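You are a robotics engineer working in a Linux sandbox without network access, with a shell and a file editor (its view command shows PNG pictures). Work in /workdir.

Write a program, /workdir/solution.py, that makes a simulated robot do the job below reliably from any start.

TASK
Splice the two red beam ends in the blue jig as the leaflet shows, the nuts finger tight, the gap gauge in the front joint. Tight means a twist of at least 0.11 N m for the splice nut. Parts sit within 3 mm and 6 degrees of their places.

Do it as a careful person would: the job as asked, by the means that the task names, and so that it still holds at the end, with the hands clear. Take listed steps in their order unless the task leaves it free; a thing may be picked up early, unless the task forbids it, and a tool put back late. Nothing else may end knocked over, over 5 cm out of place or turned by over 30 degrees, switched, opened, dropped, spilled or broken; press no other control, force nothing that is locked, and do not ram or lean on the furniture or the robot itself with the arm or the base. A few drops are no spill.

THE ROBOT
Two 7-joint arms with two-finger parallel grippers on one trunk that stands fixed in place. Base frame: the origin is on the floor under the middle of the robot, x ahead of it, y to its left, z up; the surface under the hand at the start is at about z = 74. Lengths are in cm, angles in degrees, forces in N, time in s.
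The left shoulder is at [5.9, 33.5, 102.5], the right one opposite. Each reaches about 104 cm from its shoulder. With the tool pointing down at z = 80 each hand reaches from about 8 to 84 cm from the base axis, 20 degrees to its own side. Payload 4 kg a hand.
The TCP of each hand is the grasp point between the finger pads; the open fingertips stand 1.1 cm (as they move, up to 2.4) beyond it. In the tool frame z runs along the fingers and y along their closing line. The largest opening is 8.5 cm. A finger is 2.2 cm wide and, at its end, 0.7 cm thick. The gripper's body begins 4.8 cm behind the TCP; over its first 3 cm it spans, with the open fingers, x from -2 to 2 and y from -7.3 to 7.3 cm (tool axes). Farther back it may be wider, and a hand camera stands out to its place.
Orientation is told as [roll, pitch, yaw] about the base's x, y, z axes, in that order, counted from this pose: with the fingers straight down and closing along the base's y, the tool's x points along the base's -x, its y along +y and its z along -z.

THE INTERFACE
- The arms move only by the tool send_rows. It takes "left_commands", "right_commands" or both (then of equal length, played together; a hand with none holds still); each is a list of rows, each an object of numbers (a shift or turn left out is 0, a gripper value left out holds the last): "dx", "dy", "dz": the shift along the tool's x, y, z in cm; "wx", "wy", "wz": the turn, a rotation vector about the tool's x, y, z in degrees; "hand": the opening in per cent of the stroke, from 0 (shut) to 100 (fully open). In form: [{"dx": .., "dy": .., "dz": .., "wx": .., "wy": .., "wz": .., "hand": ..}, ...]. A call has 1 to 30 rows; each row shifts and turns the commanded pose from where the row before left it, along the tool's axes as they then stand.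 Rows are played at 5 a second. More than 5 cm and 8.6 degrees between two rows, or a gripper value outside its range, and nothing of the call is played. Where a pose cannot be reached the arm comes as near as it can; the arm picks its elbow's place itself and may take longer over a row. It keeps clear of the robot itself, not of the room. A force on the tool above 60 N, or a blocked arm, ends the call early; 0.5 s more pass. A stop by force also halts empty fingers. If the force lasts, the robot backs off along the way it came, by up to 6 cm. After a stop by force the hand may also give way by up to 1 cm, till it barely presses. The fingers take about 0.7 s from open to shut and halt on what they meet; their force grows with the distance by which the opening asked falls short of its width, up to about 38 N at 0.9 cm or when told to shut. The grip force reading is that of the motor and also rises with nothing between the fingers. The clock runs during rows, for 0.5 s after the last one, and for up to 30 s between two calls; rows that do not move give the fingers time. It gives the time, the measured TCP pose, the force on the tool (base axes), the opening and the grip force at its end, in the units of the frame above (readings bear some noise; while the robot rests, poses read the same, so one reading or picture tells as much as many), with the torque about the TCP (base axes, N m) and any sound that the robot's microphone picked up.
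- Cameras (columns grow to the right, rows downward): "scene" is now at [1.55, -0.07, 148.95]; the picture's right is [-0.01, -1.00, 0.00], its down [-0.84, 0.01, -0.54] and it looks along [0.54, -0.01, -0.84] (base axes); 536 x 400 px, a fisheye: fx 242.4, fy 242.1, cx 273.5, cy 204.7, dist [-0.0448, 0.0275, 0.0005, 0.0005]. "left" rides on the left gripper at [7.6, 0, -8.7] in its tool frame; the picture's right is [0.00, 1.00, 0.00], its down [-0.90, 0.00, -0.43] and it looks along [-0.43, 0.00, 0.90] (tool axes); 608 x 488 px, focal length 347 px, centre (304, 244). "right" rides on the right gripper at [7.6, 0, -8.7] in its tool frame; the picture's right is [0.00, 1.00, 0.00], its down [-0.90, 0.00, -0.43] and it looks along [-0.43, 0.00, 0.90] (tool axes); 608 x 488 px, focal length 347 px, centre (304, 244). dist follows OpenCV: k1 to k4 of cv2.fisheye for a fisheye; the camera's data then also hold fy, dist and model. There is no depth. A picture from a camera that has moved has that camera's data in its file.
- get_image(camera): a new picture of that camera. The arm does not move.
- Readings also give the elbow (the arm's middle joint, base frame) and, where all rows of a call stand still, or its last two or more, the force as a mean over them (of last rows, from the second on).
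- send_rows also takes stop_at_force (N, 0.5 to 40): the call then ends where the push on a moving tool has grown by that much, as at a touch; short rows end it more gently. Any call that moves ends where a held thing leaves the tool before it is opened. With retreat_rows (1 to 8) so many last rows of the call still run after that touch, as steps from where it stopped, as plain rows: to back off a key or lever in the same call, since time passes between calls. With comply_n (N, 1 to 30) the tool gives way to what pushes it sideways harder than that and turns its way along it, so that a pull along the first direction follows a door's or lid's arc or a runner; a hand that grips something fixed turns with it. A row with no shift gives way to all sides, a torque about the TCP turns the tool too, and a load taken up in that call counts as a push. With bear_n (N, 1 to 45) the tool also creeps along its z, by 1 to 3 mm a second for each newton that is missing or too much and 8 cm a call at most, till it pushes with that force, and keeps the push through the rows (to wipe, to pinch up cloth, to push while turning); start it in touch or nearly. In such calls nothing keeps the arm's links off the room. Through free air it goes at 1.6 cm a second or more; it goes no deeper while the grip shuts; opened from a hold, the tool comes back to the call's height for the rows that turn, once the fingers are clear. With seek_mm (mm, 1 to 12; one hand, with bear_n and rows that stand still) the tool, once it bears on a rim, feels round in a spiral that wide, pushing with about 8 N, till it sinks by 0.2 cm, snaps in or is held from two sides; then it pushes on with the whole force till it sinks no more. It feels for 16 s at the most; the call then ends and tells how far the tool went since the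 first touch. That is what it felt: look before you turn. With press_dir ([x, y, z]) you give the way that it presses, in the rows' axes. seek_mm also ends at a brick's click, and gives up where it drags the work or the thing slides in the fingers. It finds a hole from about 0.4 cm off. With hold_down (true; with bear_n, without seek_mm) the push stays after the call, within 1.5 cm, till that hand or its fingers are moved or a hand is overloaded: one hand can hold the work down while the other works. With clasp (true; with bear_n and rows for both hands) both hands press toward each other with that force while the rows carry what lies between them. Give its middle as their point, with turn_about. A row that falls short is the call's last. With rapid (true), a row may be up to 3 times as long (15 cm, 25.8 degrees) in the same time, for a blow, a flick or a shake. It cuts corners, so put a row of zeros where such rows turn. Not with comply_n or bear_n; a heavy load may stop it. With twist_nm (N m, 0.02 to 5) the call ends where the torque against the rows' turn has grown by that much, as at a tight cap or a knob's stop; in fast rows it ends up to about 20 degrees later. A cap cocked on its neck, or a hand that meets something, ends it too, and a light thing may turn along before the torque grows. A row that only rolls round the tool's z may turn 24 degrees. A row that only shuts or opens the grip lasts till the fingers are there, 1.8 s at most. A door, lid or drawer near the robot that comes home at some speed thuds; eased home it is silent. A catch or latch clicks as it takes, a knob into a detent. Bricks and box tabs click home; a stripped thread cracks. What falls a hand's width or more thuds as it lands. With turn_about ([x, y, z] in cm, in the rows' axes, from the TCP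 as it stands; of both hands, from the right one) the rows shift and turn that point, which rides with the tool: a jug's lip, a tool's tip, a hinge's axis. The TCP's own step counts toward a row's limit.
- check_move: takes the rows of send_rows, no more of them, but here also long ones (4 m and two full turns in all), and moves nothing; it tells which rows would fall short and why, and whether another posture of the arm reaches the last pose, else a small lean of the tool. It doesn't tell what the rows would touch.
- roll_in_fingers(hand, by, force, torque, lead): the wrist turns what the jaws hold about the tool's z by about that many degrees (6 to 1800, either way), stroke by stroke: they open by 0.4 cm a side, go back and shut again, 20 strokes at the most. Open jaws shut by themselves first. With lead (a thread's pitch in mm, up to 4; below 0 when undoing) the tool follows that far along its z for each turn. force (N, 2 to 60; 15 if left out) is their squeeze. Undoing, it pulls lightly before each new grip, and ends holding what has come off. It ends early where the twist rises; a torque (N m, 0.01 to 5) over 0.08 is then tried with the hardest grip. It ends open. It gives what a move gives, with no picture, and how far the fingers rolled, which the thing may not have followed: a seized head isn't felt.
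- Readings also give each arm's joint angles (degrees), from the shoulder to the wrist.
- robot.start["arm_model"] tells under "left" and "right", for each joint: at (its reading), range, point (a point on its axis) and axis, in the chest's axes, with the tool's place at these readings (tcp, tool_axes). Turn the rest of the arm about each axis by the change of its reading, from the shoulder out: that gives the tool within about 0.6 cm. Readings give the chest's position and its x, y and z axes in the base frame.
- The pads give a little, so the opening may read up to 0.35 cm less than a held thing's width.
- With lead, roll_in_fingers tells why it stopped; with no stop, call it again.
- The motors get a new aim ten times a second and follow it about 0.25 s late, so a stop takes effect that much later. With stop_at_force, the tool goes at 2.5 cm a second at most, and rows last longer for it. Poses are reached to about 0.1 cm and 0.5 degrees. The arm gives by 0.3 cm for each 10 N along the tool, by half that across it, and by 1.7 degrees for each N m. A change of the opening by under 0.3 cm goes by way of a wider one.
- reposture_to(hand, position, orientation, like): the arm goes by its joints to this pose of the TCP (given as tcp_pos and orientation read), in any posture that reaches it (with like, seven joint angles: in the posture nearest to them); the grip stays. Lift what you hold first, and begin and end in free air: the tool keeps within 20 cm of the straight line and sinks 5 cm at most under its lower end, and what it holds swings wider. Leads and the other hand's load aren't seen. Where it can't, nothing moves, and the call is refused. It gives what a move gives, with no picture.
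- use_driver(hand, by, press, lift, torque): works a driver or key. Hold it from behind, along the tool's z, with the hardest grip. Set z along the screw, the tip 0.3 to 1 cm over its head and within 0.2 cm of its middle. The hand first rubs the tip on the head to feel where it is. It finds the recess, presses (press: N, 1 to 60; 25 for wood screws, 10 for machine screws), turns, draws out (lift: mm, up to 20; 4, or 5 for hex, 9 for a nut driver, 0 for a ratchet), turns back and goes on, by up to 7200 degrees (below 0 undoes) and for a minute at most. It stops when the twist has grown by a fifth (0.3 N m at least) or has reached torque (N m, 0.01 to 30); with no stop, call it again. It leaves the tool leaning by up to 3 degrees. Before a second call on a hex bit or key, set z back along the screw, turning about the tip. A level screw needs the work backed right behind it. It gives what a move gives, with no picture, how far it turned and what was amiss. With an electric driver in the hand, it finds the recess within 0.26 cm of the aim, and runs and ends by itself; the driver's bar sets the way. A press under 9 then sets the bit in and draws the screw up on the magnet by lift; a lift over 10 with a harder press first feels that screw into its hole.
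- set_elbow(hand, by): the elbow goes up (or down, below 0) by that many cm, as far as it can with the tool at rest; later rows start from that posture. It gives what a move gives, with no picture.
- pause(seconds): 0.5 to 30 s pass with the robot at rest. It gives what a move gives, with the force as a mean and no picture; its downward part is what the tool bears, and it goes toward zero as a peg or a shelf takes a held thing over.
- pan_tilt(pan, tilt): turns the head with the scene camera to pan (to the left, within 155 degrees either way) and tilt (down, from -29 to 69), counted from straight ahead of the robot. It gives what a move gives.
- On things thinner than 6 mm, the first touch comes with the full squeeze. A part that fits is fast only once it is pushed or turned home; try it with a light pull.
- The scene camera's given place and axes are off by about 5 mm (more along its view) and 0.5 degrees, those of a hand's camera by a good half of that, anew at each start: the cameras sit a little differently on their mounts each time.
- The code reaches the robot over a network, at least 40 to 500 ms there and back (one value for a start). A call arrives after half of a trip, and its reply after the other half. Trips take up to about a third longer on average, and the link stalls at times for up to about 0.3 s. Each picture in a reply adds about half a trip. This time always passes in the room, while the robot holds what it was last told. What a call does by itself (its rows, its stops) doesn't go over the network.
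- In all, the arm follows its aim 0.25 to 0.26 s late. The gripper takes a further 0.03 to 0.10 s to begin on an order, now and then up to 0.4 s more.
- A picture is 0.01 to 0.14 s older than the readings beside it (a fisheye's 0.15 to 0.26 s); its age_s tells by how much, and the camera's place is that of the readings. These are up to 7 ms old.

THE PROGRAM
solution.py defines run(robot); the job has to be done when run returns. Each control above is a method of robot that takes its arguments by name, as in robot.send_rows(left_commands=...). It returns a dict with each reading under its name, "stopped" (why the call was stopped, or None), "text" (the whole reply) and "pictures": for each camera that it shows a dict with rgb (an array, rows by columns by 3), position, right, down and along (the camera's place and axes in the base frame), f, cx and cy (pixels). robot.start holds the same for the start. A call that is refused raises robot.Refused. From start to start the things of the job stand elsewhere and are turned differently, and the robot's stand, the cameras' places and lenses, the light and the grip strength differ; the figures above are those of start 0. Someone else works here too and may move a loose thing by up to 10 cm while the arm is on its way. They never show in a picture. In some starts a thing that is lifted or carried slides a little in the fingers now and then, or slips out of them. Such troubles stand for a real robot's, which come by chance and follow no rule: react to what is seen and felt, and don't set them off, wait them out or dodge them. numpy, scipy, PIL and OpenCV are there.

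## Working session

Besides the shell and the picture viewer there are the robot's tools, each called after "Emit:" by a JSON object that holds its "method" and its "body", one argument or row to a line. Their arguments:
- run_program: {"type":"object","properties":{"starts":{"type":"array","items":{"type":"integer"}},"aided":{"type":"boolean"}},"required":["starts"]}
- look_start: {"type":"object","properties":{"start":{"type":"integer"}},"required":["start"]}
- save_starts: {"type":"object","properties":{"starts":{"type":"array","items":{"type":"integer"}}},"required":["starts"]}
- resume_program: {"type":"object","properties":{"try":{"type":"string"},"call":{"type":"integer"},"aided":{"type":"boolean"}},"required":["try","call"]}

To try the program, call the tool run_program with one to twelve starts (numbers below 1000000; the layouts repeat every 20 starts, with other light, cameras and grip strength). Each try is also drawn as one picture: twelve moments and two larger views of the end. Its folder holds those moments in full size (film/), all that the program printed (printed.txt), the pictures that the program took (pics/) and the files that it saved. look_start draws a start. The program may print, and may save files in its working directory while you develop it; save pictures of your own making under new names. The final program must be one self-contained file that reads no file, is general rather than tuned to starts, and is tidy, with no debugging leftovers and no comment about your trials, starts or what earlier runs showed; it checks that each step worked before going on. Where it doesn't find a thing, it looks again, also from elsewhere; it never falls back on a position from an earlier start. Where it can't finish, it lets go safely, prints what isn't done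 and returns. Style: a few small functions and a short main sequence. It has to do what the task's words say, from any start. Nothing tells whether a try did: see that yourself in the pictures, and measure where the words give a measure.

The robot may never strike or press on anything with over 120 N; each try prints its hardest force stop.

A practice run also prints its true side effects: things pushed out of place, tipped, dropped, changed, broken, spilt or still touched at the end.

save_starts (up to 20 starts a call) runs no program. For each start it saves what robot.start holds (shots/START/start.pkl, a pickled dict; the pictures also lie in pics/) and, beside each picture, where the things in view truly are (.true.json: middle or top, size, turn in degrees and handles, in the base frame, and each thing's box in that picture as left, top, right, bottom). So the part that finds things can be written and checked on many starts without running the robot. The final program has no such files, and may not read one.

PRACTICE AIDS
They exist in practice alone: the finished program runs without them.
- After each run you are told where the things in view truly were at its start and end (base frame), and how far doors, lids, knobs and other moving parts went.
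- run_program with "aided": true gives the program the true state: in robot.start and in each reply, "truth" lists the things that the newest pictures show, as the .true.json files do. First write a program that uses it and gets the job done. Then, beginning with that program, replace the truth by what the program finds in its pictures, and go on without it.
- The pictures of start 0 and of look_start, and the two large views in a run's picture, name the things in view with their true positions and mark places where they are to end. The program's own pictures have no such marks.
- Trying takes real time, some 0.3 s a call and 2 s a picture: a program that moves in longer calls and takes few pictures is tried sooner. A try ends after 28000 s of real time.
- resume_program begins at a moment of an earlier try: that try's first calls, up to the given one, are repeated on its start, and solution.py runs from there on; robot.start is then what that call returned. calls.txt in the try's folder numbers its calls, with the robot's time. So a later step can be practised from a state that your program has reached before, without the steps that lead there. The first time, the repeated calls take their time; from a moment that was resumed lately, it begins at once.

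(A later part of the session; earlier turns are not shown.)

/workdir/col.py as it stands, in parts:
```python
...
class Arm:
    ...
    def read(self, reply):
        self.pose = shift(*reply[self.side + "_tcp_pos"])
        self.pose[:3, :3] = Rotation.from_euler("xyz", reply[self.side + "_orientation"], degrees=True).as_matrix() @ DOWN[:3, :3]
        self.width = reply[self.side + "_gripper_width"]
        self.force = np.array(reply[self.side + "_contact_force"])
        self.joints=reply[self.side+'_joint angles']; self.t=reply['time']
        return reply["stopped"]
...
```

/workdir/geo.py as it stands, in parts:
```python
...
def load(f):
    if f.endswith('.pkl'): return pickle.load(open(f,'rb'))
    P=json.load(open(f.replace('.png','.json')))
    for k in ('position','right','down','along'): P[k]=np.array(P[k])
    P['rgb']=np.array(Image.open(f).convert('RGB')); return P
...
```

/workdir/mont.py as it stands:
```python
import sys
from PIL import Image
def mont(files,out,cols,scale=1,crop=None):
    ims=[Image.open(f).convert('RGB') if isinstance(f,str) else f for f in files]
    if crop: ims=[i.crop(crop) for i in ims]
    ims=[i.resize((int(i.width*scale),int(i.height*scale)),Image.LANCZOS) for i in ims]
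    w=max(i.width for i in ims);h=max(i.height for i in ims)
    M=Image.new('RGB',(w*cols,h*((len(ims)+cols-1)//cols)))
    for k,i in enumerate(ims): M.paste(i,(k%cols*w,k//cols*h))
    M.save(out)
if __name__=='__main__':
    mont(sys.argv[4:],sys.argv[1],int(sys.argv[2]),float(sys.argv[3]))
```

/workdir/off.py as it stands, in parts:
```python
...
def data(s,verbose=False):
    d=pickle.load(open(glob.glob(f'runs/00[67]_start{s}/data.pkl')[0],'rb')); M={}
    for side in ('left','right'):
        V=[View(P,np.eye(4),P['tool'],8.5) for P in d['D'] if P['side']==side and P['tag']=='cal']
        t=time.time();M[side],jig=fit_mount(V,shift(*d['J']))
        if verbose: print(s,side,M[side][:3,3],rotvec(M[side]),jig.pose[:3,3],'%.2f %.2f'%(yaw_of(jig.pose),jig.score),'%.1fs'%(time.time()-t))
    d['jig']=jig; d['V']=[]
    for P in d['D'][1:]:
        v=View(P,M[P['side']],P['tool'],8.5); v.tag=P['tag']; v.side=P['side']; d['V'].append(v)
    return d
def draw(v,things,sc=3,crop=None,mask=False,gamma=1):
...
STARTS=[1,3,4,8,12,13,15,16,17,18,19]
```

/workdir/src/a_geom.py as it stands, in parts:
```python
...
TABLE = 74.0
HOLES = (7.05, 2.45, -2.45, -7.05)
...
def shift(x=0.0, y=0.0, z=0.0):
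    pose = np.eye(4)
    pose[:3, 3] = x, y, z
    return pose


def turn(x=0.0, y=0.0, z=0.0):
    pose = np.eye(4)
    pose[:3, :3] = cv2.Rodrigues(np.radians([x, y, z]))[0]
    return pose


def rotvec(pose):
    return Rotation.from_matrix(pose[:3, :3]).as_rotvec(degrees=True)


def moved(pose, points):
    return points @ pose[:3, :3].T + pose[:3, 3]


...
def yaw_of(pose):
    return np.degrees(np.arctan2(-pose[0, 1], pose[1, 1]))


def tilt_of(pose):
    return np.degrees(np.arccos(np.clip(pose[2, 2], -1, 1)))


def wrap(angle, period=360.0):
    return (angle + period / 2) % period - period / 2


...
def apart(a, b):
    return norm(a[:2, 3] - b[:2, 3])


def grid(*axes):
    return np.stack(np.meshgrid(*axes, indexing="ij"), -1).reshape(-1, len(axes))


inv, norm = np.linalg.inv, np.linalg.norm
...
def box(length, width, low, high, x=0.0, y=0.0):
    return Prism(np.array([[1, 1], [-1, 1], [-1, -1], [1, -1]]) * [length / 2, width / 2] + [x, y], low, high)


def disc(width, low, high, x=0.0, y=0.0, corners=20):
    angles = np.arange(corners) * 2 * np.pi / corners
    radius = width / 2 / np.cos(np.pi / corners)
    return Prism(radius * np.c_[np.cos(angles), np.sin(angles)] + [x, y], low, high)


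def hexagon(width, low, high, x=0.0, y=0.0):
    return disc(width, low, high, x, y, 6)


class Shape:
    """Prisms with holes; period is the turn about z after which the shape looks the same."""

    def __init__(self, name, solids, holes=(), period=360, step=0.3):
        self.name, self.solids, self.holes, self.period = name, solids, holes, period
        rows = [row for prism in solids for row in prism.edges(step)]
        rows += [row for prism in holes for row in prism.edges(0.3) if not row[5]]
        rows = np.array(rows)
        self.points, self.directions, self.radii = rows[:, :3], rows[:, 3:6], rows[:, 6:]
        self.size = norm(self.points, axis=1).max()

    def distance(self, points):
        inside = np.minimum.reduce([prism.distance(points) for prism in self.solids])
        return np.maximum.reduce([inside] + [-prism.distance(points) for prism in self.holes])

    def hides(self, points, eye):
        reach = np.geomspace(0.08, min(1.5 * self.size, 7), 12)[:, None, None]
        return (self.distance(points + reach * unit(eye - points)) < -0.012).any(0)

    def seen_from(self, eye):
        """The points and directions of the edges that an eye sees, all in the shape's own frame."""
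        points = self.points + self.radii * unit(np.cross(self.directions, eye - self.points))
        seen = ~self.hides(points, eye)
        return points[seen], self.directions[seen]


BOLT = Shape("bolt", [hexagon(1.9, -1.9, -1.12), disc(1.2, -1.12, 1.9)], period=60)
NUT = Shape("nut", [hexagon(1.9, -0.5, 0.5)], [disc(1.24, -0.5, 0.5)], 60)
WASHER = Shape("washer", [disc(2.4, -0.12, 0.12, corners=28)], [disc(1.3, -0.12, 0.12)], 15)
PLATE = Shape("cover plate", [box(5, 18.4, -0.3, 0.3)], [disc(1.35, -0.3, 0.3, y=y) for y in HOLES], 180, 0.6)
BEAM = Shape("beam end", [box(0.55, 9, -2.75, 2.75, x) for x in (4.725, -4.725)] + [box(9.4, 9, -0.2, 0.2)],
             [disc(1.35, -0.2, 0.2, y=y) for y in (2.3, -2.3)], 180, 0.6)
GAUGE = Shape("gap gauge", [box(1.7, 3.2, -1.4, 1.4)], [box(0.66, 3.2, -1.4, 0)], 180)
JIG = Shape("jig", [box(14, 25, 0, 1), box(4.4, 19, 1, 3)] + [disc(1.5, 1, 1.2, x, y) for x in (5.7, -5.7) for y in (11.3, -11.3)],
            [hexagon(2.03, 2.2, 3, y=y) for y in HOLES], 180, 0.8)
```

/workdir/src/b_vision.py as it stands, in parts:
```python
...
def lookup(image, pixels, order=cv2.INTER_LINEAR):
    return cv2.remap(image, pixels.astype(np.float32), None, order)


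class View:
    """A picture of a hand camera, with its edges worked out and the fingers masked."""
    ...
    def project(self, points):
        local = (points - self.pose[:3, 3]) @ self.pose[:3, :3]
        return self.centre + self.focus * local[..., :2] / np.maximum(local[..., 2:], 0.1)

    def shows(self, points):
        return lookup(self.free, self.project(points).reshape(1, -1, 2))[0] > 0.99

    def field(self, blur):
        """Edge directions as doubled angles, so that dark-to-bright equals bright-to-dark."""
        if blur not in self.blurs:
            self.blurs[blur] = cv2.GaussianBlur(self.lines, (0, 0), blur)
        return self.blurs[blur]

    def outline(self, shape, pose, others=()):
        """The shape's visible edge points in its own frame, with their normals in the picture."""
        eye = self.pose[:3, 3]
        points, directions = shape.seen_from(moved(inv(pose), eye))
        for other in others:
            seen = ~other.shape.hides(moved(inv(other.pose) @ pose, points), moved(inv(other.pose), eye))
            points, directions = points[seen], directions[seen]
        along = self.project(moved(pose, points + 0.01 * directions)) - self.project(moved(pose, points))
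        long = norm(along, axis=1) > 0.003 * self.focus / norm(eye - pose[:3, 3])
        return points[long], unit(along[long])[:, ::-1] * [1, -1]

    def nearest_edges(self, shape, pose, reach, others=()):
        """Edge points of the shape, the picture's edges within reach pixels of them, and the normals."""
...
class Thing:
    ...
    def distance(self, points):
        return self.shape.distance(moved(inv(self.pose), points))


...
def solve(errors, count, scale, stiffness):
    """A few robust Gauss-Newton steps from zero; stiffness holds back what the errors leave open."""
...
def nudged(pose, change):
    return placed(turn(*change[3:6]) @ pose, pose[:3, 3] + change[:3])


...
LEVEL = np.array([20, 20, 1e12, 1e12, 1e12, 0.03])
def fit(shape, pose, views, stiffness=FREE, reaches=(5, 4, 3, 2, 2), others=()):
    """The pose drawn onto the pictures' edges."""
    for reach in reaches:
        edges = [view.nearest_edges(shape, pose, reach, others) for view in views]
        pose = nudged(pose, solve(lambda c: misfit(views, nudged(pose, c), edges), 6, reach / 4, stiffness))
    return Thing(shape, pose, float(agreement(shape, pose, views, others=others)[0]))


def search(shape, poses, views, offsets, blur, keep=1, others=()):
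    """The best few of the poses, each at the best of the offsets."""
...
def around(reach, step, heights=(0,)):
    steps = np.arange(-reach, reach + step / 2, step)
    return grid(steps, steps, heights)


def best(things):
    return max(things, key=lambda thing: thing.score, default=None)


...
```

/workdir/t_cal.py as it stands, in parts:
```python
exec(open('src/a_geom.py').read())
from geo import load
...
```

View /workdir/tmp/a.png

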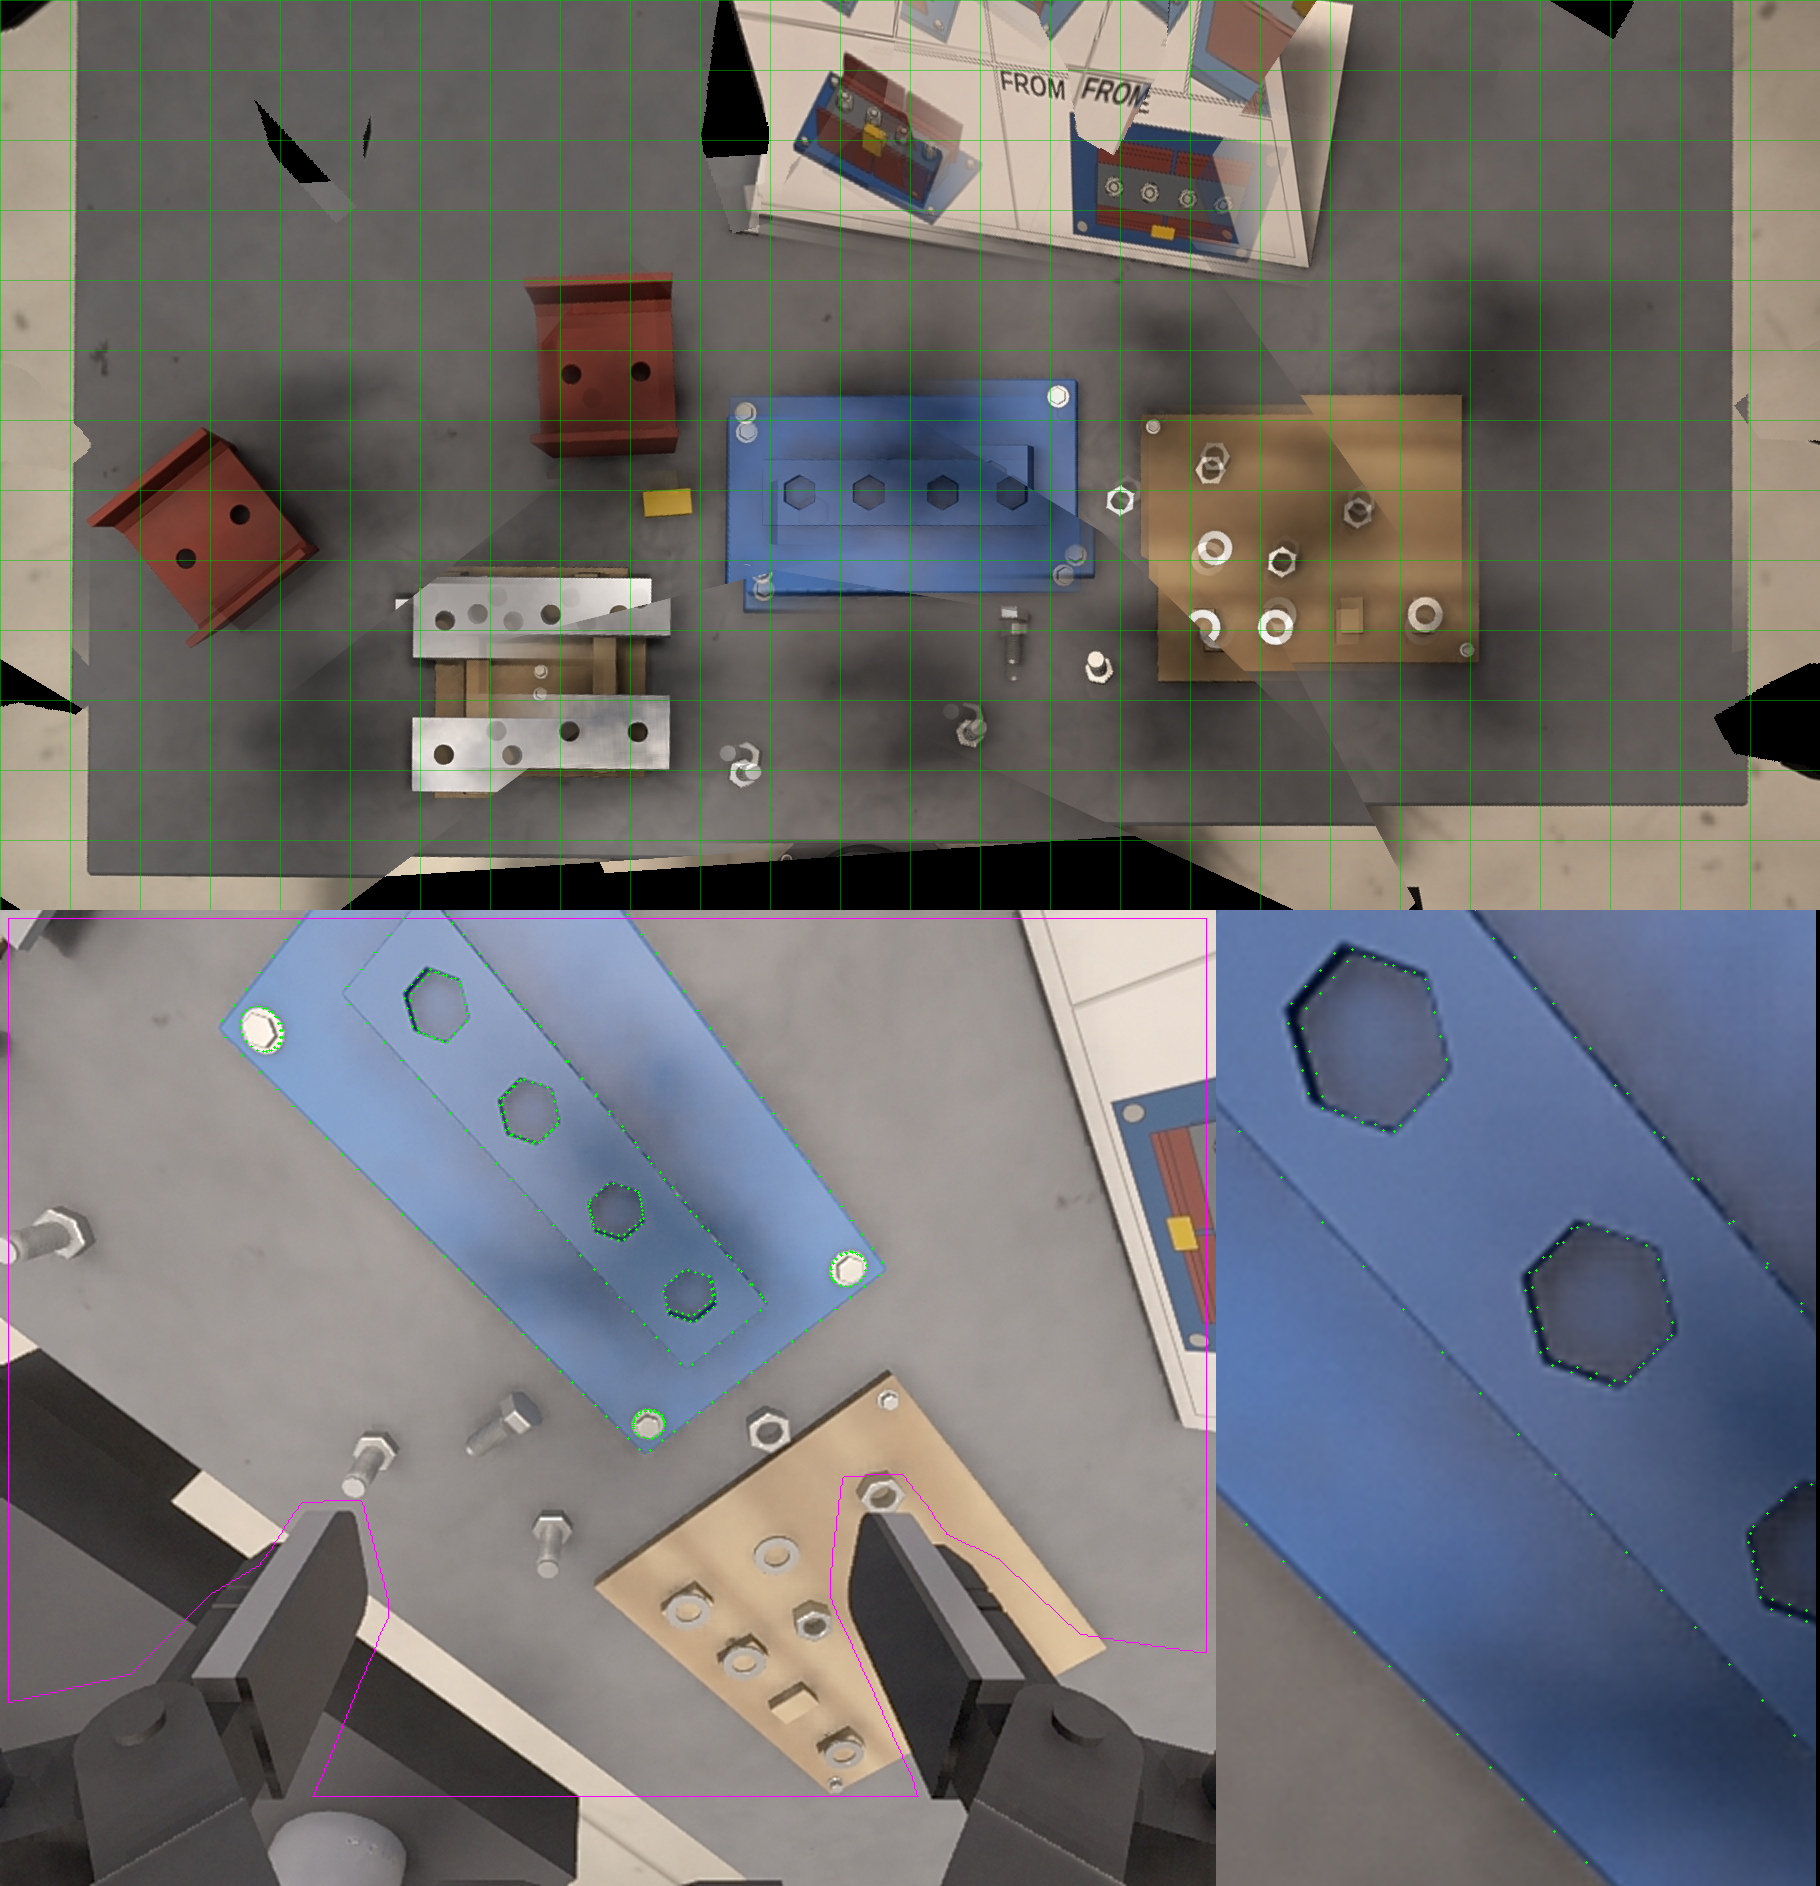

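```bash
cd /workdir; sed -i "s/and P\['tag'\]=='cal'\]/and (P['tag']=='cal' or P['tag']=='survey' and norm(P['tool'][:2,3]-d['J'][:2])<24)]/" off.py; cat > t2.py <<'E'
from off import *
from scipy.optimize import least_squares
names='mx my mz rx ry rz x y yaw f z  bx by bz  barx bary barz af y1 y2 sx sy sr floor sz tx ty'.split()
def deform(p,x):
    p=p.copy();o=p.copy()
    scr=(abs(o[:,0])>4.5)&(abs(o[:,0])<6.7)&(abs(o[:,1])>10)&(abs(o[:,1])<12.2)
    base=~scr&((abs(o[:,0])>6.7)|(abs(o[:,1])>12.2)); poc=(abs(o[:,0])<1.5)&(abs(o[:,1])<9); bar=~(scr|base|poc)
    p[base,0]*=1+x[11]/7;p[base,1]*=1+x[12]/12.5;p[base,2]*=1+x[13]
    p[bar,0]*=1+x[14]/2.2;p[bar,1]*=1+x[15]/9.5;p[(bar|poc)&(o[:,2]>2.8),2]+=x[16]
    p[poc&(o[:,2]<2.8),2]+=x[23]; p[scr,2]+=x[24]
    c=np.c_[0*o[:,0],np.sign(o[:,1])*np.where(abs(o[:,1])>4.7,7.05,2.45)]
    p[poc,:2]+=((o[:,:2]-c)*x[17]/2.03)[poc]; p[poc,1]+=(np.sign(o[:,1])*np.where(abs(o[:,1])>4.7,x[19],x[18]))[poc]
    c=np.sign(o[:,:2])*[5.7,11.3]; p[scr,:2]+=(np.sign(c)*x[20:22]+(o[:,:2]-c)*x[22]/1.5)[scr]
    return p
X=[]
for s in STARTS:
  d=data(s,s<5)
  for side in ('left','right'):
    V=[v for v in d['V'] if v.side==side and v.shows(d['J']+grid([-5,5],[-10,0,10],[1])).any()]; M=inv(V[0].told)@V[0].pose
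    def setx(x):
        for v in V: v.pose=v.told@nudged(M,x[:6]); v.focus=346.6+x[9]
        return shift(*d['J'].round())@shift(x[6],x[7],x[10])@turn(x[25],x[26],x[8])
    x=np.zeros(len(names))
    for r in (4,2,1.5):
        J=setx(x); obs=[v.nearest_edges(JIG,J,r) for v in V]
        def res(x):
            J=setx(x); return np.concatenate([((v.project(moved(J,deform(p,x)))-q)*n).sum(1) for v,(p,q,n) in zip(V,obs)])
        st=np.full(len(x),1e-3); st[10]=1e12; st[24]=1e12
        x=x+solve(lambda c:res(x+c),len(x),r/5,st)
    x[:3]+=M[:3,3]; x[3:6]+=rotvec(M); X.append(x)
X=np.array(X)
for n,m,s in zip(names,X.mean(0),X.std(0)): print('%s %.3f +- %.3f'%(n,m,s),end=' | ')
print(); print(X[:8,[0,1,2,3,4,5,6,7,8,9,25,26]])
E
python3 t2.py
```

```text
1 left [-0.15 -0.22 -0.48] [ 0.52 -0.05  0.1 ] [55.12 -5.06 74.  ] -0.02 0.55 0.2s
1 right [ 0.1  -0.06 -0.73] [ 0.12 -0.16  0.2 ] [55.02 -5.11 74.  ] -0.05 0.56 0.3s
3 left [-0.02 -0.16 -0.08] [0.14 0.09 0.07] [55.07  5.01 74.  ] -0.03 0.57 0.2s
3 right [ 0.02 -0.   -0.29] [ 0.27 -0.19 -0.17] [55.08  4.93 74.  ] -0.03 0.56 0.3s
4 left [-0.57  0.3  -1.16] [-0.16 -0.07  0.04] [ 49.98 -10.    74.  ] -0.06 0.55 0.2s
4 right [-0.09 -0.   -0.05] [-0.02  0.26 -0.18] [ 50.05 -10.06  74.  ] 0.00 0.55 0.3s
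mx -0.074 +- 0.184 | my 0.037 +- 0.153 | mz -0.017 +- 0.371 | rx 0.086 +- 0.190 | ry -0.007 +- 0.168 | rz -0.038 +- 0.184 | x 0.006 +- 0.075 | y -0.018 +- 0.076 | yaw -0.033 +- 0.039 | f -0.507 +- 0.538 | z 0.000 +- 0.000 | bx -0.030 +- 0.006 | by -0.040 +- 0.009 | bz -0.096 +- 0.022 | barx -0.037 +- 0.005 | bary -0.033 +- 0.010 | barz -0.122 +- 0.018 | af 0.026 +- 0.007 | y1 -0.004 +- 0.003 | y2 -0.010 +- 0.006 | sx -0.006 +- 0.005 | sy -0.098 +- 0.007 | sr -0.005 +- 0.015 | floor 0.026 +- 0.022 | sz -0.000 +- 0.000 | tx -0.018 +- 0.087 | ty -0.028 +- 0.086 | 
[[-0.08 -0.2  -0.27  0.64 -0.2   0.12  0.1  -0.02 -0.08  0.19 -0.08 -0.11]
 [ 0.1  -0.12 -0.52  0.11 -0.14  0.15  0.01 -0.13  0.02 -0.12  0.03 -0.15]
 [-0.02 -0.18  0.14  0.21  0.08  0.07  0.06  0.05 -0.03 -0.28 -0.12 -0.01]
 [ 0.04 -0.04 -0.12  0.27 -0.23 -0.19  0.07 -0.1   0.01 -0.46  0.06 -0.09]
 [-0.54  0.27 -1.   -0.14 -0.15  0.06 -0.04  0.04 -0.1   0.23 -0.13  0.14]
 [-0.06 -0.05  0.19  0.01  0.2  -0.15  0.04 -0.09 -0.01 -0.53  0.04  0.09]
 [-0.09  0.2   0.34 -0.32  0.01 -0.13  0.03  0.07 -0.03 -0.65 -0.04 -0.15]
 [-0.02 -0.1   0.48  0.05  0.19 -0.45  0.14 -0.06  0.   -1.17  0.06 -0.14]]
```

```bash
cd /workdir; python3 - <<'E'
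s=open('src/a_geom.py').read()
s=s[:s.index('JIG = ')]+'''JIG = Shape("jig", [box(13.95, 24.95, 0, 0.95), box(4.35, 18.95, 0.95, 2.9)]
            + [part for x, y in grid([5.7, -5.7], [11.2, -11.2]) for part in screw(1.5, 1, x, y)],
            [hexagon(2.05, 2.25, 2.9, y=y) for y in HOLES], 180, 0.8)
BOARD = Shape("board", [box(19, 23, 0, 0.8), *screw(1.05, 0.8, 8.7, 10.7), *screw(1.05, 0.8, -8.7, -10.7)]
              + [box(2.5, 1.5, 0.8, 1.6, -6.3, y) for y in (7.5, 2.5, -2.5, -7.5)], step=0.8)
RACK = Shape("rack", [box(16, 14.4, 0, 0.8), box(15, 1.6, 0.8, 2, y=4.6), box(15, 1.6, 0.8, 2, y=-4.6),
                      *screw(1.05, 0.8, 0, 0)], period=180, step=0.8)
'''
s=s.replace('''class Shape:''','''def screw(width, low, x, y):
    return disc(width, low, low + 0.2, x, y, 12), disc(0.68 * width, low + 0.2, low + 0.42 * width, x, y, 9)


class Shape:''')
open('src/a_geom.py','w').write(s)
E
cat > t1.py <<'E'
from off import *
ims=[]
d=data(15)
J=shift(*d['J'].round())
B=Thing(BOARD,J@shift(-5,-28.5));K=Thing(RACK,J@shift(-11.5,27))
from geo import load
M=np.eye(4)
def vw(n,M=np.eye(4)):
    P=load(f'runs/004_start0/{n}.pkl'); T=shift(*P['tcp']);T[:3,:3]=P['R']; return View(P,M,T,8.5)
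MR=shift(.2,-.13,.1)@turn(-.15,-.11,.3)
ims.append(draw(vw('board',MR),[Thing(BOARD,shift(55,-28.55,74))],2).crop((100,100,1100,900)))
ims.append(draw(vw('rack3'),[Thing(RACK,shift(48.5,27,74))],3,crop=140))
ims.append(draw(vw('rack2'),[Thing(RACK,shift(48.5,27,74))],3,crop=165).crop((0,100,990,700)))
v=vw('nut',MR); b=fit(BOLT,shift(56.9,-9.9,76.9)@turn(z=75+30),[v,vw('jig2',MR),vw('jig',MR)]); print(b.pose,b.score)
ims.append(draw(v,[b],6,crop=60))
mont(ims,'tmp/a.png',2,.9)
E
python3 t1.py
```

```text
[[-0.25 -0.97  0.01 56.94]
 [ 0.97 -0.25  0.03 -9.94]
 [-0.03  0.02  1.   76.94]
 [ 0.    0.    0.    1.  ]] 0.4202838576672295
```

View /workdir/tmp/a.png

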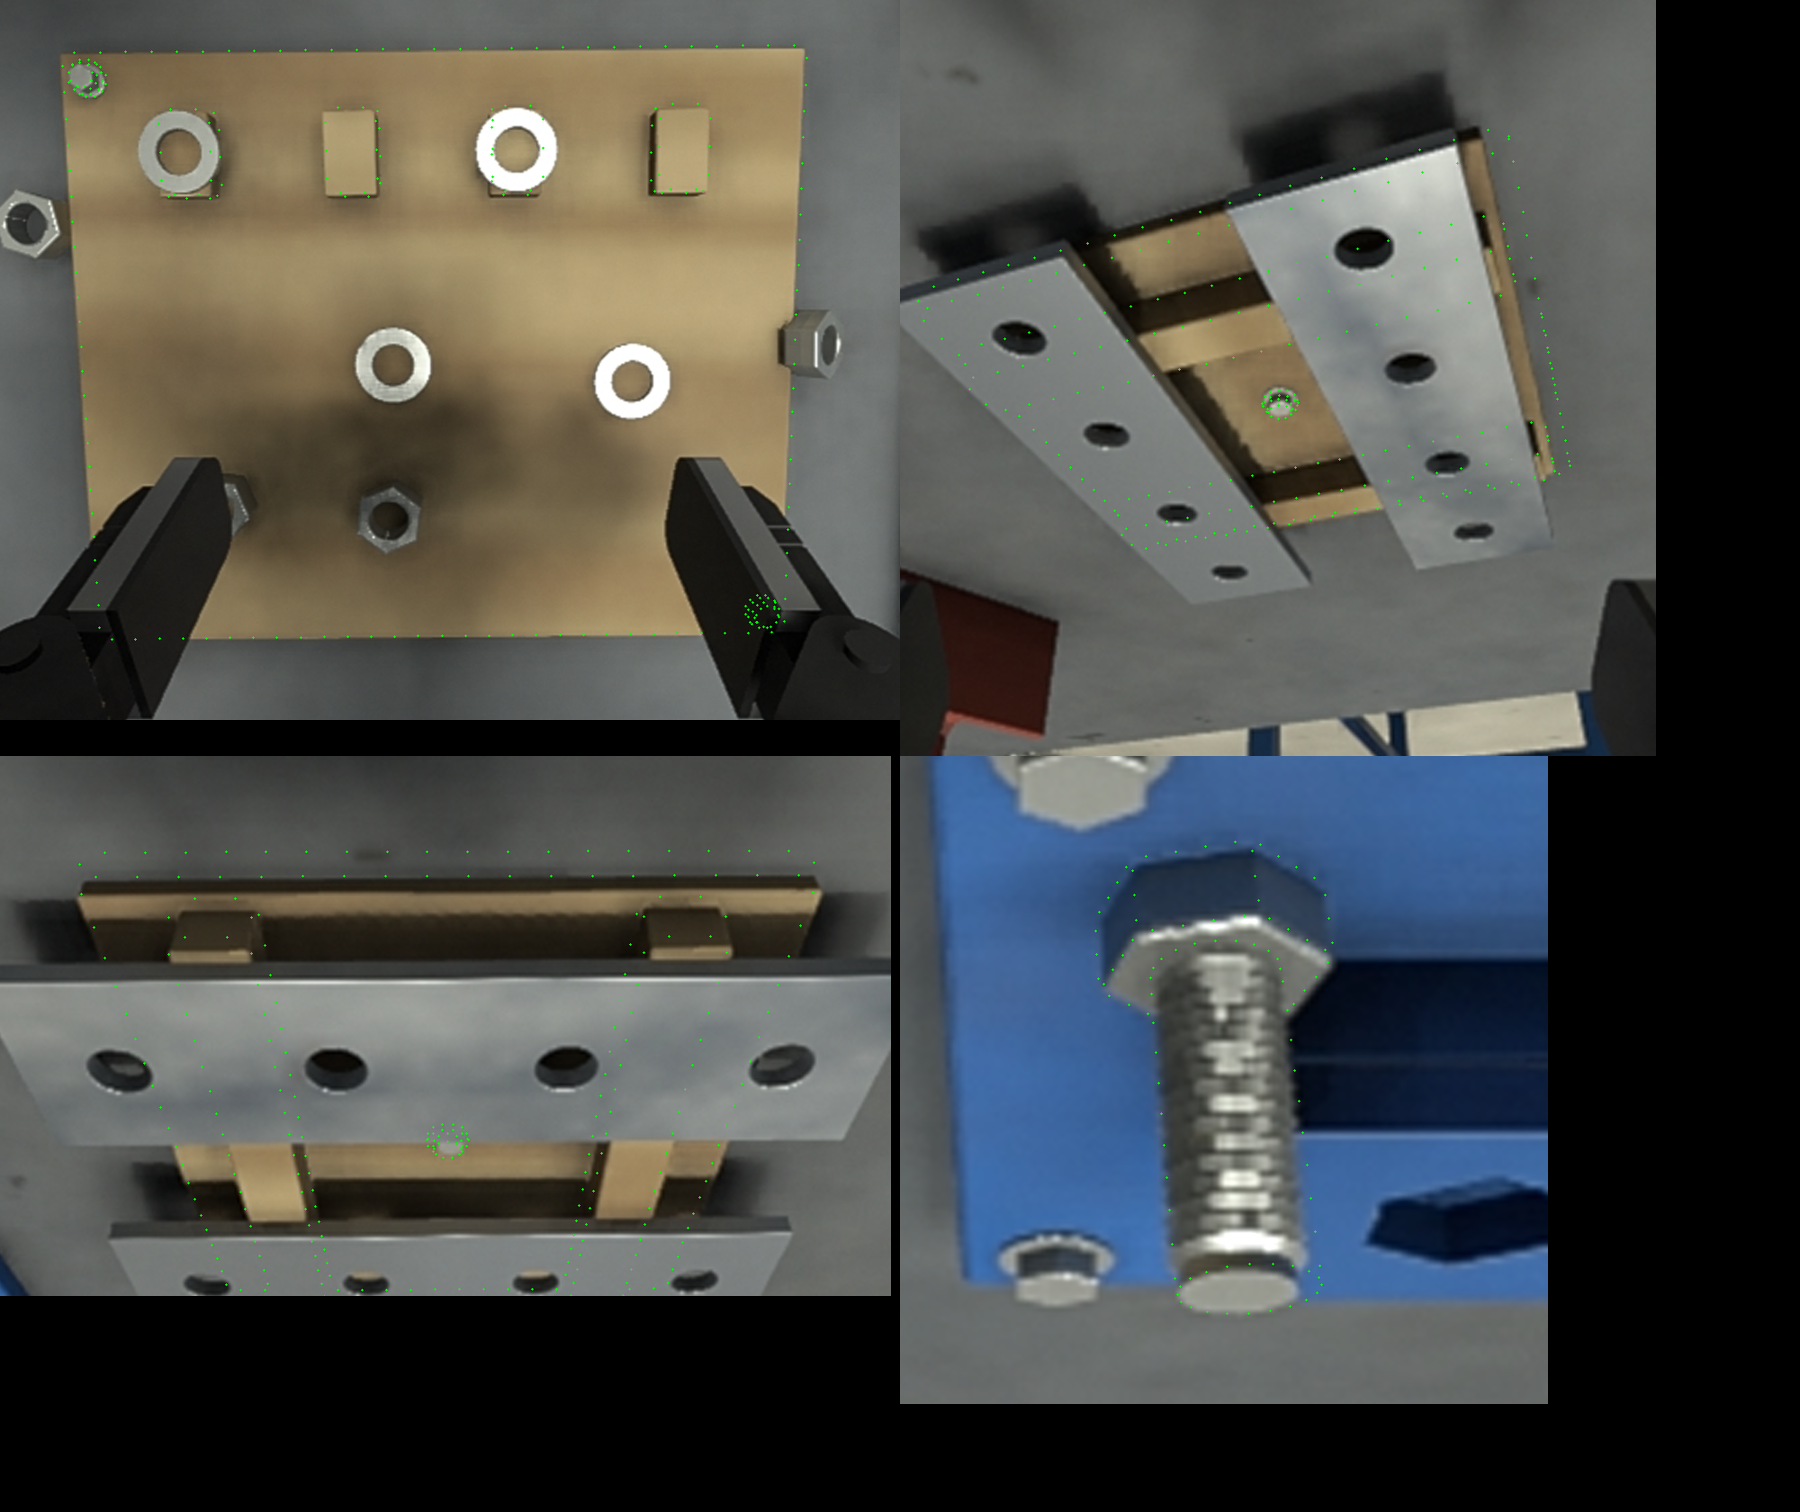

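```bash
cd /workdir; python3 - <<'E'
s=open('src/a_geom.py').read()
s=s.replace('[hexagon(1.9, -1.9, -1.12), disc(1.2, -1.12, 1.9)]','[hexagon(1.88, -1.88, -1.13), disc(1.17, -1.13, 1.62), disc(0.98, 1.62, 1.88)]')
s=s.replace('box(16, 14.4, 0, 0.8), box(15, 1.6, 0.8, 2, y=4.6), box(15, 1.6, 0.8, 2, y=-4.6)','box(15, 14.4, 0, 0.6), box(14, 1.6, 0.6, 2, y=4.65), box(14, 1.6, 0.6, 2, y=-4.65)').replace('screw(1.05, 0.8, 0, 0)','screw(1.05, 0.6, 0, 0)').replace('-6.3, y)','-6.2, y)')
s=s.replace('''    def hides(self''','''    def foot(self, pose):
        """How far the lowest point lies under the middle."""
        return -(self.points @ pose[2, :3]).min()

    def hides(self''')
s+='''LEAFLET = Shape("leaflet", [box(30, 45, -6, 0, x=15)], step=3)

# The ways in which a part may lie: its tilt and the step in which its heading is tried.
RESTS = {
    BOLT: [turn(z=a) for a in range(0, 60, 12)] + [turn(z=a) @ turn(x=97) for a in range(0, 360, 12)],
    NUT: [turn(z=a) for a in range(0, 60, 12)] + [turn(z=a) @ turn(x=34) for a in range(0, 360, 18)]
    + [turn(z=a) @ turn(x=90) for a in range(0, 180, 15)],
    WASHER: [turn()] + [turn(z=a) @ turn(x=27) for a in range(0, 360, 30)],
    GAUGE: [turn(z=a) @ rest for rest in (turn(), turn(y=90), turn(x=90)) for a in range(0, 360, 10)][18:],
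    PLATE: [turn(z=a) for a in range(0, 180, 3)],
    BEAM: [turn(z=a) for a in range(0, 180, 5)],
    BOARD: [turn(z=a) for a in range(-24, 25, 3)],
    RACK: [turn(z=a) for a in range(-24, 25, 3)],
}
'''
open('src/a_geom.py','w').write(s)
s=open('src/b_vision.py').read()
s=s.replace('''    def outline(self''','''    def overlook(self, things):
        """Masks the edges of known things, so that they are not taken for something else."""
        for thing in things:
            points, normals = self.outline(thing.shape, thing.pose)
            points = moved(thing.pose, points)
            half = 0.55 * thing.shape.step * self.focus / norm(points - self.pose[:3, 3], axis=1, keepdims=True)
            middles, along = self.project(points), half * normals[:, ::-1] * [1, -1]
            cv2.polylines(self.free, np.stack([middles - along, middles + along], 1).round().astype(np.int32), False, 0, 3)
        self.lines *= self.free[..., None]
        self.blurs = {0: self.lines}
        return self

    def outline(self''')
open('src/b_vision.py','w').write(s)
s=open('src/a_geom.py').read()
s=s.replace("self.name, self.solids, self.holes, self.period = name, solids, holes, period","self.name, self.solids, self.holes, self.period, self.step = name, solids, holes, period, step")
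open('src/a_geom.py','w').write(s)
E
cat > src/c_find.py <<'E'


# ---------------------------------------------------------------- finding things on the table

CELL = 0.4


def clearance(things, points):
    """The least distance of the points from the table and the things."""
    middle = points.mean(0)
    span = norm(points - middle, axis=1).max()
    near = [thing for thing in things if norm(thing.pose[:3, 3] - middle) < thing.shape.size + span + 3]
    return min([points[:, 2].min() - TABLE] + [thing.distance(points).min() for thing in near])


def floors(things, spot):
    """The heights of the surfaces at and around a spot."""
    heights = TABLE + np.arange(0, 7, 0.05)
    columns = (around(0.9, 0.9, heights - 0.025) + [spot[0], spot[1], 0]).reshape(9, -1, 3)
    solid = np.any([columns[..., 2] < TABLE] + [thing.distance(columns) < 0 for thing in things], axis=0)
    return np.unique((solid * heights).max(1))


def nearest_views(views, spot, count):
    seeing = [view for view in views if view.shows(around(1, 1) + spot).mean() > 0.3]
    return sorted(seeing, key=lambda view: norm(view.pose[:3, 3] - spot))[:count]


def settled(thing, views, heights):
    """The fit made exact: a part that seems to lie level does so, on one of the heights."""
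    shape, pose = thing.shape, thing.pose
    if pose[2, 2] < 0 and shape not in (BOLT, GAUGE):
        pose = pose @ turn(x=180)
    rises = np.array(heights) + shape.foot(turn()) - pose[2, 3]
    if tilt_of(pose) > 10 or abs(rises).min() > 0.5:
        return Thing(shape, pose, thing.score)
    return fit(shape, shift(*pose[:3, 3]) @ shift(z=rises[abs(rises).argmin()]) @ turn(z=yaw_of(pose)), views, LEVEL, (3, 2, 2))


def identify(shapes, spot, reach, views, heights):
    """The one of the shapes that fits the pictures best within reach of a spot."""
    found = []
    for shape in shapes:
        poses = [shift(spot[0], spot[1], shape.foot(rest)) @ rest for rest in RESTS[shape]]
        step, blur, keep = (0.2, 1.3, 3) if shape.size < 3 else (0.5, 3, 2)
        found += [settled(fit(shape, pose, views), views, heights)
                  for pose in search(shape, poses, views, around(reach, step, heights), blur, keep)]
    return best(found)


def colour_masks(rgb):
    """Which places of a top view show which material, with the grey of the table as white."""
    red, green, blue = np.moveaxis(rgb / np.median(rgb[rgb.sum(2) > 0], axis=0), 2, 0)
    return {JIG: (blue > 1.6 * red) & (blue > 0.6),
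            BEAM: (red > 1.6 * green) & (green < 1.5 * blue) & (red > 0.4),
            GAUGE: (green > 2.1 * blue) & (red < 1.6 * green) & (green > 0.7),
            BOARD: (red > 1.45 * blue) & (red < 1.5 * green) & (green < 2.1 * blue) & (red > 0.5),
            LEAFLET: np.minimum(red, blue) > 1.35}


def top_view(views, cells, height, value):
    """Something that the pictures hold, drawn from above; the nearest cameras count most."""
    points = np.dstack([cells, np.full(cells.shape[:2], height)])
    weights = [(lookup(view.free, view.project(points)) * (30 / norm(points - view.pose[:3, 3], axis=2)) ** 10)[..., None]
               for view in views]
    total = sum(weight * np.atleast_3d(lookup(value(view), view.project(points))) for view, weight in zip(views, weights))
    return total / (sum(weights) + 1e-9)


def peaks(values, cells, width, least):
    """The spots where the values, averaged over a width, are greatest; the strongest first."""
    values = ndimage.gaussian_filter(values.astype(float), width / CELL / 3.5, mode="constant")
    tops = (values == ndimage.maximum_filter(values, 5)) & (values > least)
    return cells[tops][np.argsort(-values[tops])]


def clutter(view):
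    """High where edges of all directions come together, as at a small part or a hole."""
    return cv2.GaussianBlur(norm(view.lines, axis=2), (0, 0), 7) - norm(view.field(7), axis=2)


def find_leaflet(views, cells, jig):
    white = colour_masks(top_view(views, cells, TABLE + 0.3, lambda view: view.rgb))[LEAFLET]
    offset = cells - jig.pose[:2, 3]
    labels, count = ndimage.label(ndimage.binary_closing(white & (offset[..., 0] > 7) & (abs(offset[..., 1]) < 50)))
    sizes = np.bincount(labels.ravel(), minlength=2)[1:]
    if sizes.max() * CELL ** 2 < 100:
        return []
    points, feet = cells[labels == sizes.argmax() + 1], []
    for yaw in np.arange(-35, 35, 0.5):
        local = points @ turn(z=yaw)[:2, :2]
        feet.append((local[local[:, 0] < np.percentile(local[:, 0], 0.2) + 1], yaw))
    foot, yaw = max(feet, key=lambda item: len(item[0]))
    middle = shift(np.median(foot[:, 0]) - 0.6, (foot[:, 1].min() + foot[:, 1].max()) / 2, TABLE)
    return [Thing(LEAFLET, turn(z=yaw) @ middle @ turn(y=-63))]


def gather(shapes, spots, reach, views, known, least):
    """What lies at the spots, each thing once, as far as it is not one of the known things."""
    found = []
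    for spot in spots:
        spot = np.r_[spot, TABLE + 1.5]
        if any(thing.shape is LEAFLET and behind(thing, spot) for thing in known):
            continue
        if any(norm(thing.pose[:2, 3] - spot[:2]) < 0.7 * min(thing.shape.size, 4) for thing in found):
            continue
        heights = [TABLE] if shapes[0] in (BOARD, RACK) else floors(known, spot)
        thing = identify(shapes, spot, reach, nearest_views(views, spot, 3), heights)
        if thing.score > least:
            found.append(thing)
    found.sort(key=lambda thing: -thing.score)
    return [thing for i, thing in enumerate(found) if not any(overlap(thing, other) for other in found[:i])]


def behind(leaflet, spot):
    _, across, out = moved(inv(leaflet.pose), spot)
    return out < 0.5 and abs(across) < 22 - 0.3 * out


def overlap(a, b):
    return apart(a.pose, b.pose) < 1.5 or b.distance(moved(a.pose, 0.8 * a.shape.points)).min() < -0.03


def find_fixtures(views, cells, jig):
    wood = colour_masks(top_view(views, cells, TABLE + 0.8, lambda view: view.rgb))[BOARD]
    board = gather([BOARD], peaks(wood, cells, 22, 0.5)[:1], 2.5, views, [], 0.25)
    rest = wood & ~np.any([norm(cells - thing.pose[:2, 3], axis=2) < 17 for thing in board], axis=0)
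    return [jig] + board + gather([RACK], peaks(rest, cells, 16, 0.08)[:1], 4, views, [], 0.15)


def find_parts(views, cells, known):
    """Everything loose that the pictures show; the first of the known things is the jig."""
    found = find_leaflet(views, cells, known[0])
    masks = colour_masks(top_view(views, cells, TABLE + 2.8, lambda view: view.rgb))

    def cluttered():
        for view in views:
            view.overlook(known + found)
        return peaks(top_view(views, cells, TABLE + 1.3, clutter)[..., 0], cells, 1, 0.025)

    cluttered()
    found += gather([BEAM], peaks(masks[BEAM], cells, 10, 0.55), 2.5, views, known + found, 0.3)
    found += gather([GAUGE], peaks(masks[GAUGE], cells, 3, 0.3), 1.2, views, known + found, 0.3)
    holes = cluttered()
    pairs = [(a + b) / 2 for i, a in enumerate(holes) for b in holes[:i] if abs(norm(a - b) - 14.5) < 1.3
             and all(norm(holes - (a + share * (b - a)), axis=1).min() < 1 for share in (0.33, 0.67))]
    found += gather([PLATE], pairs, 2, views, known + found, 0.35)
    return found + gather([BOLT, NUT, WASHER], cluttered()[:40], 1.2, views, known + found, 0.15)
E
cat > t3.py <<'E'
from off import *
from multiprocessing import Pool
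cv2.setNumThreads(1)
def one(s):
    d=data(s); V=[v for v in d['V'] if v.tag in('survey','cal')]; jig=d['jig']
    cells=grid(np.arange(-22,30,CELL),np.arange(-58,58,CELL)).reshape(130,-1,2)+jig.pose[:2,3]
    t=time.time(); fx=find_fixtures(V,cells,jig); F=find_parts(V,cells,fx); out=[f'== {s} {time.time()-t:.0f}s '+' '.join(f'{x.shape.name} {x.pose[:2,3]-d["J"][:2]} {yaw_of(x.pose):.1f} {x.score:.2f};' for x in fx[1:]+F[:1])]
    ok=[];used=set()
    for T in d['truth']:
        if T['name']=='leaflet': continue
        m=[x for x in F if norm(x.pose[:3,3]-T['centre'])<1.2]
        used|=set(map(id,m))
        if not m: out.append(f'  MISS {T["name"]} {T["centre"]} {T["tilt"]}'); continue
        x=m[0]; e=norm(x.pose[:3,3]-T['centre']); dt=abs(tilt_of(x.pose)-T['tilt']); dy=abs(wrap(yaw_of(x.pose)-T['yaw']-90,x.shape.period)) if T['tilt']==0 and x.shape is not WASHER else 0
        if x.shape.name not in T['name'] or e>.25 or dt>6 or dy>4: out.append(f'  BAD {T["name"]} {T["centre"]} T{T["tilt"]} as {x.shape.name} e{e:.2f} dt{dt:.0f} dy{dy:.0f} s{x.score:.2f}')
        else: ok.append(f'{x.shape.name[:2]}{x.score*100:.0f}')
    out.append('  '+' '.join(sorted(ok)))
    for x in F[1:]:
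        if id(x) not in used: out.append(f'  extra {x.shape.name} {x.pose[:3,3]-d["J"]} T{tilt_of(x.pose):.0f} s{x.score:.2f}')
    return '\n'.join(out)
for o in Pool(2).imap(one,[int(a) for a in sys.argv[1:]] or STARTS): print(o,flush=True)
E
export OMP_NUM_THREADS=1 OPENBLAS_NUM_THREADS=1; python3 t3.py 3 4 8 17
```

```text
== 3 21s board [ -4.95 -28.61] -0.0 0.52; rack [-11.46  27.06] -0.1 0.20; leaflet [16.28 -2.7 ] -0.0 1.00;
  MISS splice washer [43.7, -31.0, 75.7] 0
  MISS cover plate [39.0, 32.0, 76.3] 0
  MISS cover plate [48.0, 32.0, 76.3] 0
  be54 be56 bo35 bo36 bo38 bo40 ga55 nu43 nu52 nu52 nu59 wa64 wa64 wa66
  extra bolt [17.84 20.97  0.82] T115 s0.36
  extra nut [-14.24  18.42   0.74] T88 s0.26
  extra nut [-15.89  29.73   2.04] T25 s0.23
  extra nut [-17.94  34.46   1.52] T89 s0.22
  extra nut [ 9.5  13.49  0.7 ] T84 s0.20
  extra nut [-16.03  24.48   1.67] T89 s0.19
  extra washer [-17.35  19.04   0.23] T24 s0.19
  extra bolt [-11.44  20.54   0.74] T102 s0.18
  extra nut [-7.78 17.3   0.77] T83 s0.18
== 4 19s board [ -4.97 -28.58] -0.1 0.50; leaflet [17.25 -7.98] -9.5 1.00;
  MISS splice washer [38.7, -31.0, 75.7] 0
  MISS splice washer [38.7, -36.0, 75.7] 0
  MISS splice washer [38.7, -46.1, 75.7] 0
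  MISS cover plate [34.0, 17.0, 76.3] 0
  MISS cover plate [43.0, 17.0, 76.3] 0
  be58 be60 bo32 bo43 bo44 bo49 ga58 nu52 nu53 nu53 nu53 wa64
  extra washer [-15.84  25.1    0.36] T46 s0.36
  extra nut [-12.89  27.89   1.49] T82 s0.27
  extra washer [-12.14  33.53   1.21] T39 s0.26
  extra nut [-5.19 18.98  1.03] T84 s0.24
  extra nut [-11.84  20.05   1.11] T89 s0.23
  extra nut [-18.5   20.07   0.94] T87 s0.21
  extra bolt [-11.54  29.78   0.93] T101 s0.20
  extra nut [-8.06 18.14  0.51] T82 s0.19
  extra bolt [-15.06  30.24   0.7 ] T104 s0.17
  extra nut [-12.23  32.01   1.13] T89 s0.15
== 8 21s board [ -4.89 -28.55] -0.1 0.51; leaflet [21.28  1.25] -8.5 1.00;
  MISS splice washer [38.7, -21.0, 75.7] 0
  MISS splice washer [38.7, -26.0, 75.7] 0
  MISS cover plate [34.0, 27.0, 76.3] 0
  MISS cover plate [43.0, 27.0, 76.3] 0
  be49 be52 bo26 bo32 bo41 bo49 ga56 nu52 nu53 nu55 wa63 wa63
  extra nut [ -5.27 -36.09   1.3 ] T0 s0.50
  extra nut [-11.75  20.07   1.1 ] T87 s0.33
  extra nut [-12.69  26.36   1.56] T79 s0.32
  extra nut [-19.07  34.48   0.99] T85 s0.29
  extra nut [-5.07 18.98  1.65] T82 s0.24
  extra nut [-17.03  17.34   0.8 ] T90 s0.24
  extra nut [-8.62 29.38  1.27] T76 s0.24
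  extra bolt [-11.46  33.83   0.77] T99 s0.23
  extra nut [-10.84  31.97   1.33] T84 s0.23
  extra nut [-11.95  22.19   1.07] T83 s0.22
  extra washer [-15.72  30.56   0.13] T20 s0.22
  extra washer [-15.77  25.08   0.73] T21 s0.18
  extra nut [-7.68 17.34  1.01] T84 s0.18
  extra washer [-15.76  35.26   0.63] T25 s0.17
== 17 20s board [ -5.08 -28.42] 0.0 0.51; rack [-11.58  26.95] -0.0 0.20; leaflet [19.62  7.49] 0.5 1.00;
  BAD splice washer [43.7, -36.0, 75.7] T0 as washer e0.53 dt11 dy0 s0.21
  MISS cover plate [48.0, 27.0, 76.3] 0
  be48 be54 bo27 bo34 bo42 bo46 co43 ga58 nu48 nu49 nu51 nu54 wa60 wa61 wa61
  extra washer [ 20.74 -11.81   0.29] T53 s0.34
  extra nut [-11.51  30.35   1.92] T66 s0.26
  extra nut [-5.3  35.59  1.71] T90 s0.24
  extra nut [-5.15 18.51  0.78] T88 s0.24
  extra washer [13.   57.06  0.73] T40 s0.24
  extra nut [-11.02  33.94   1.08] T87 s0.21
  extra nut [-7.92 18.24  0.78] T88 s0.20
  extra washer [-11.1  -28.2    1.06] T13 s0.19
```

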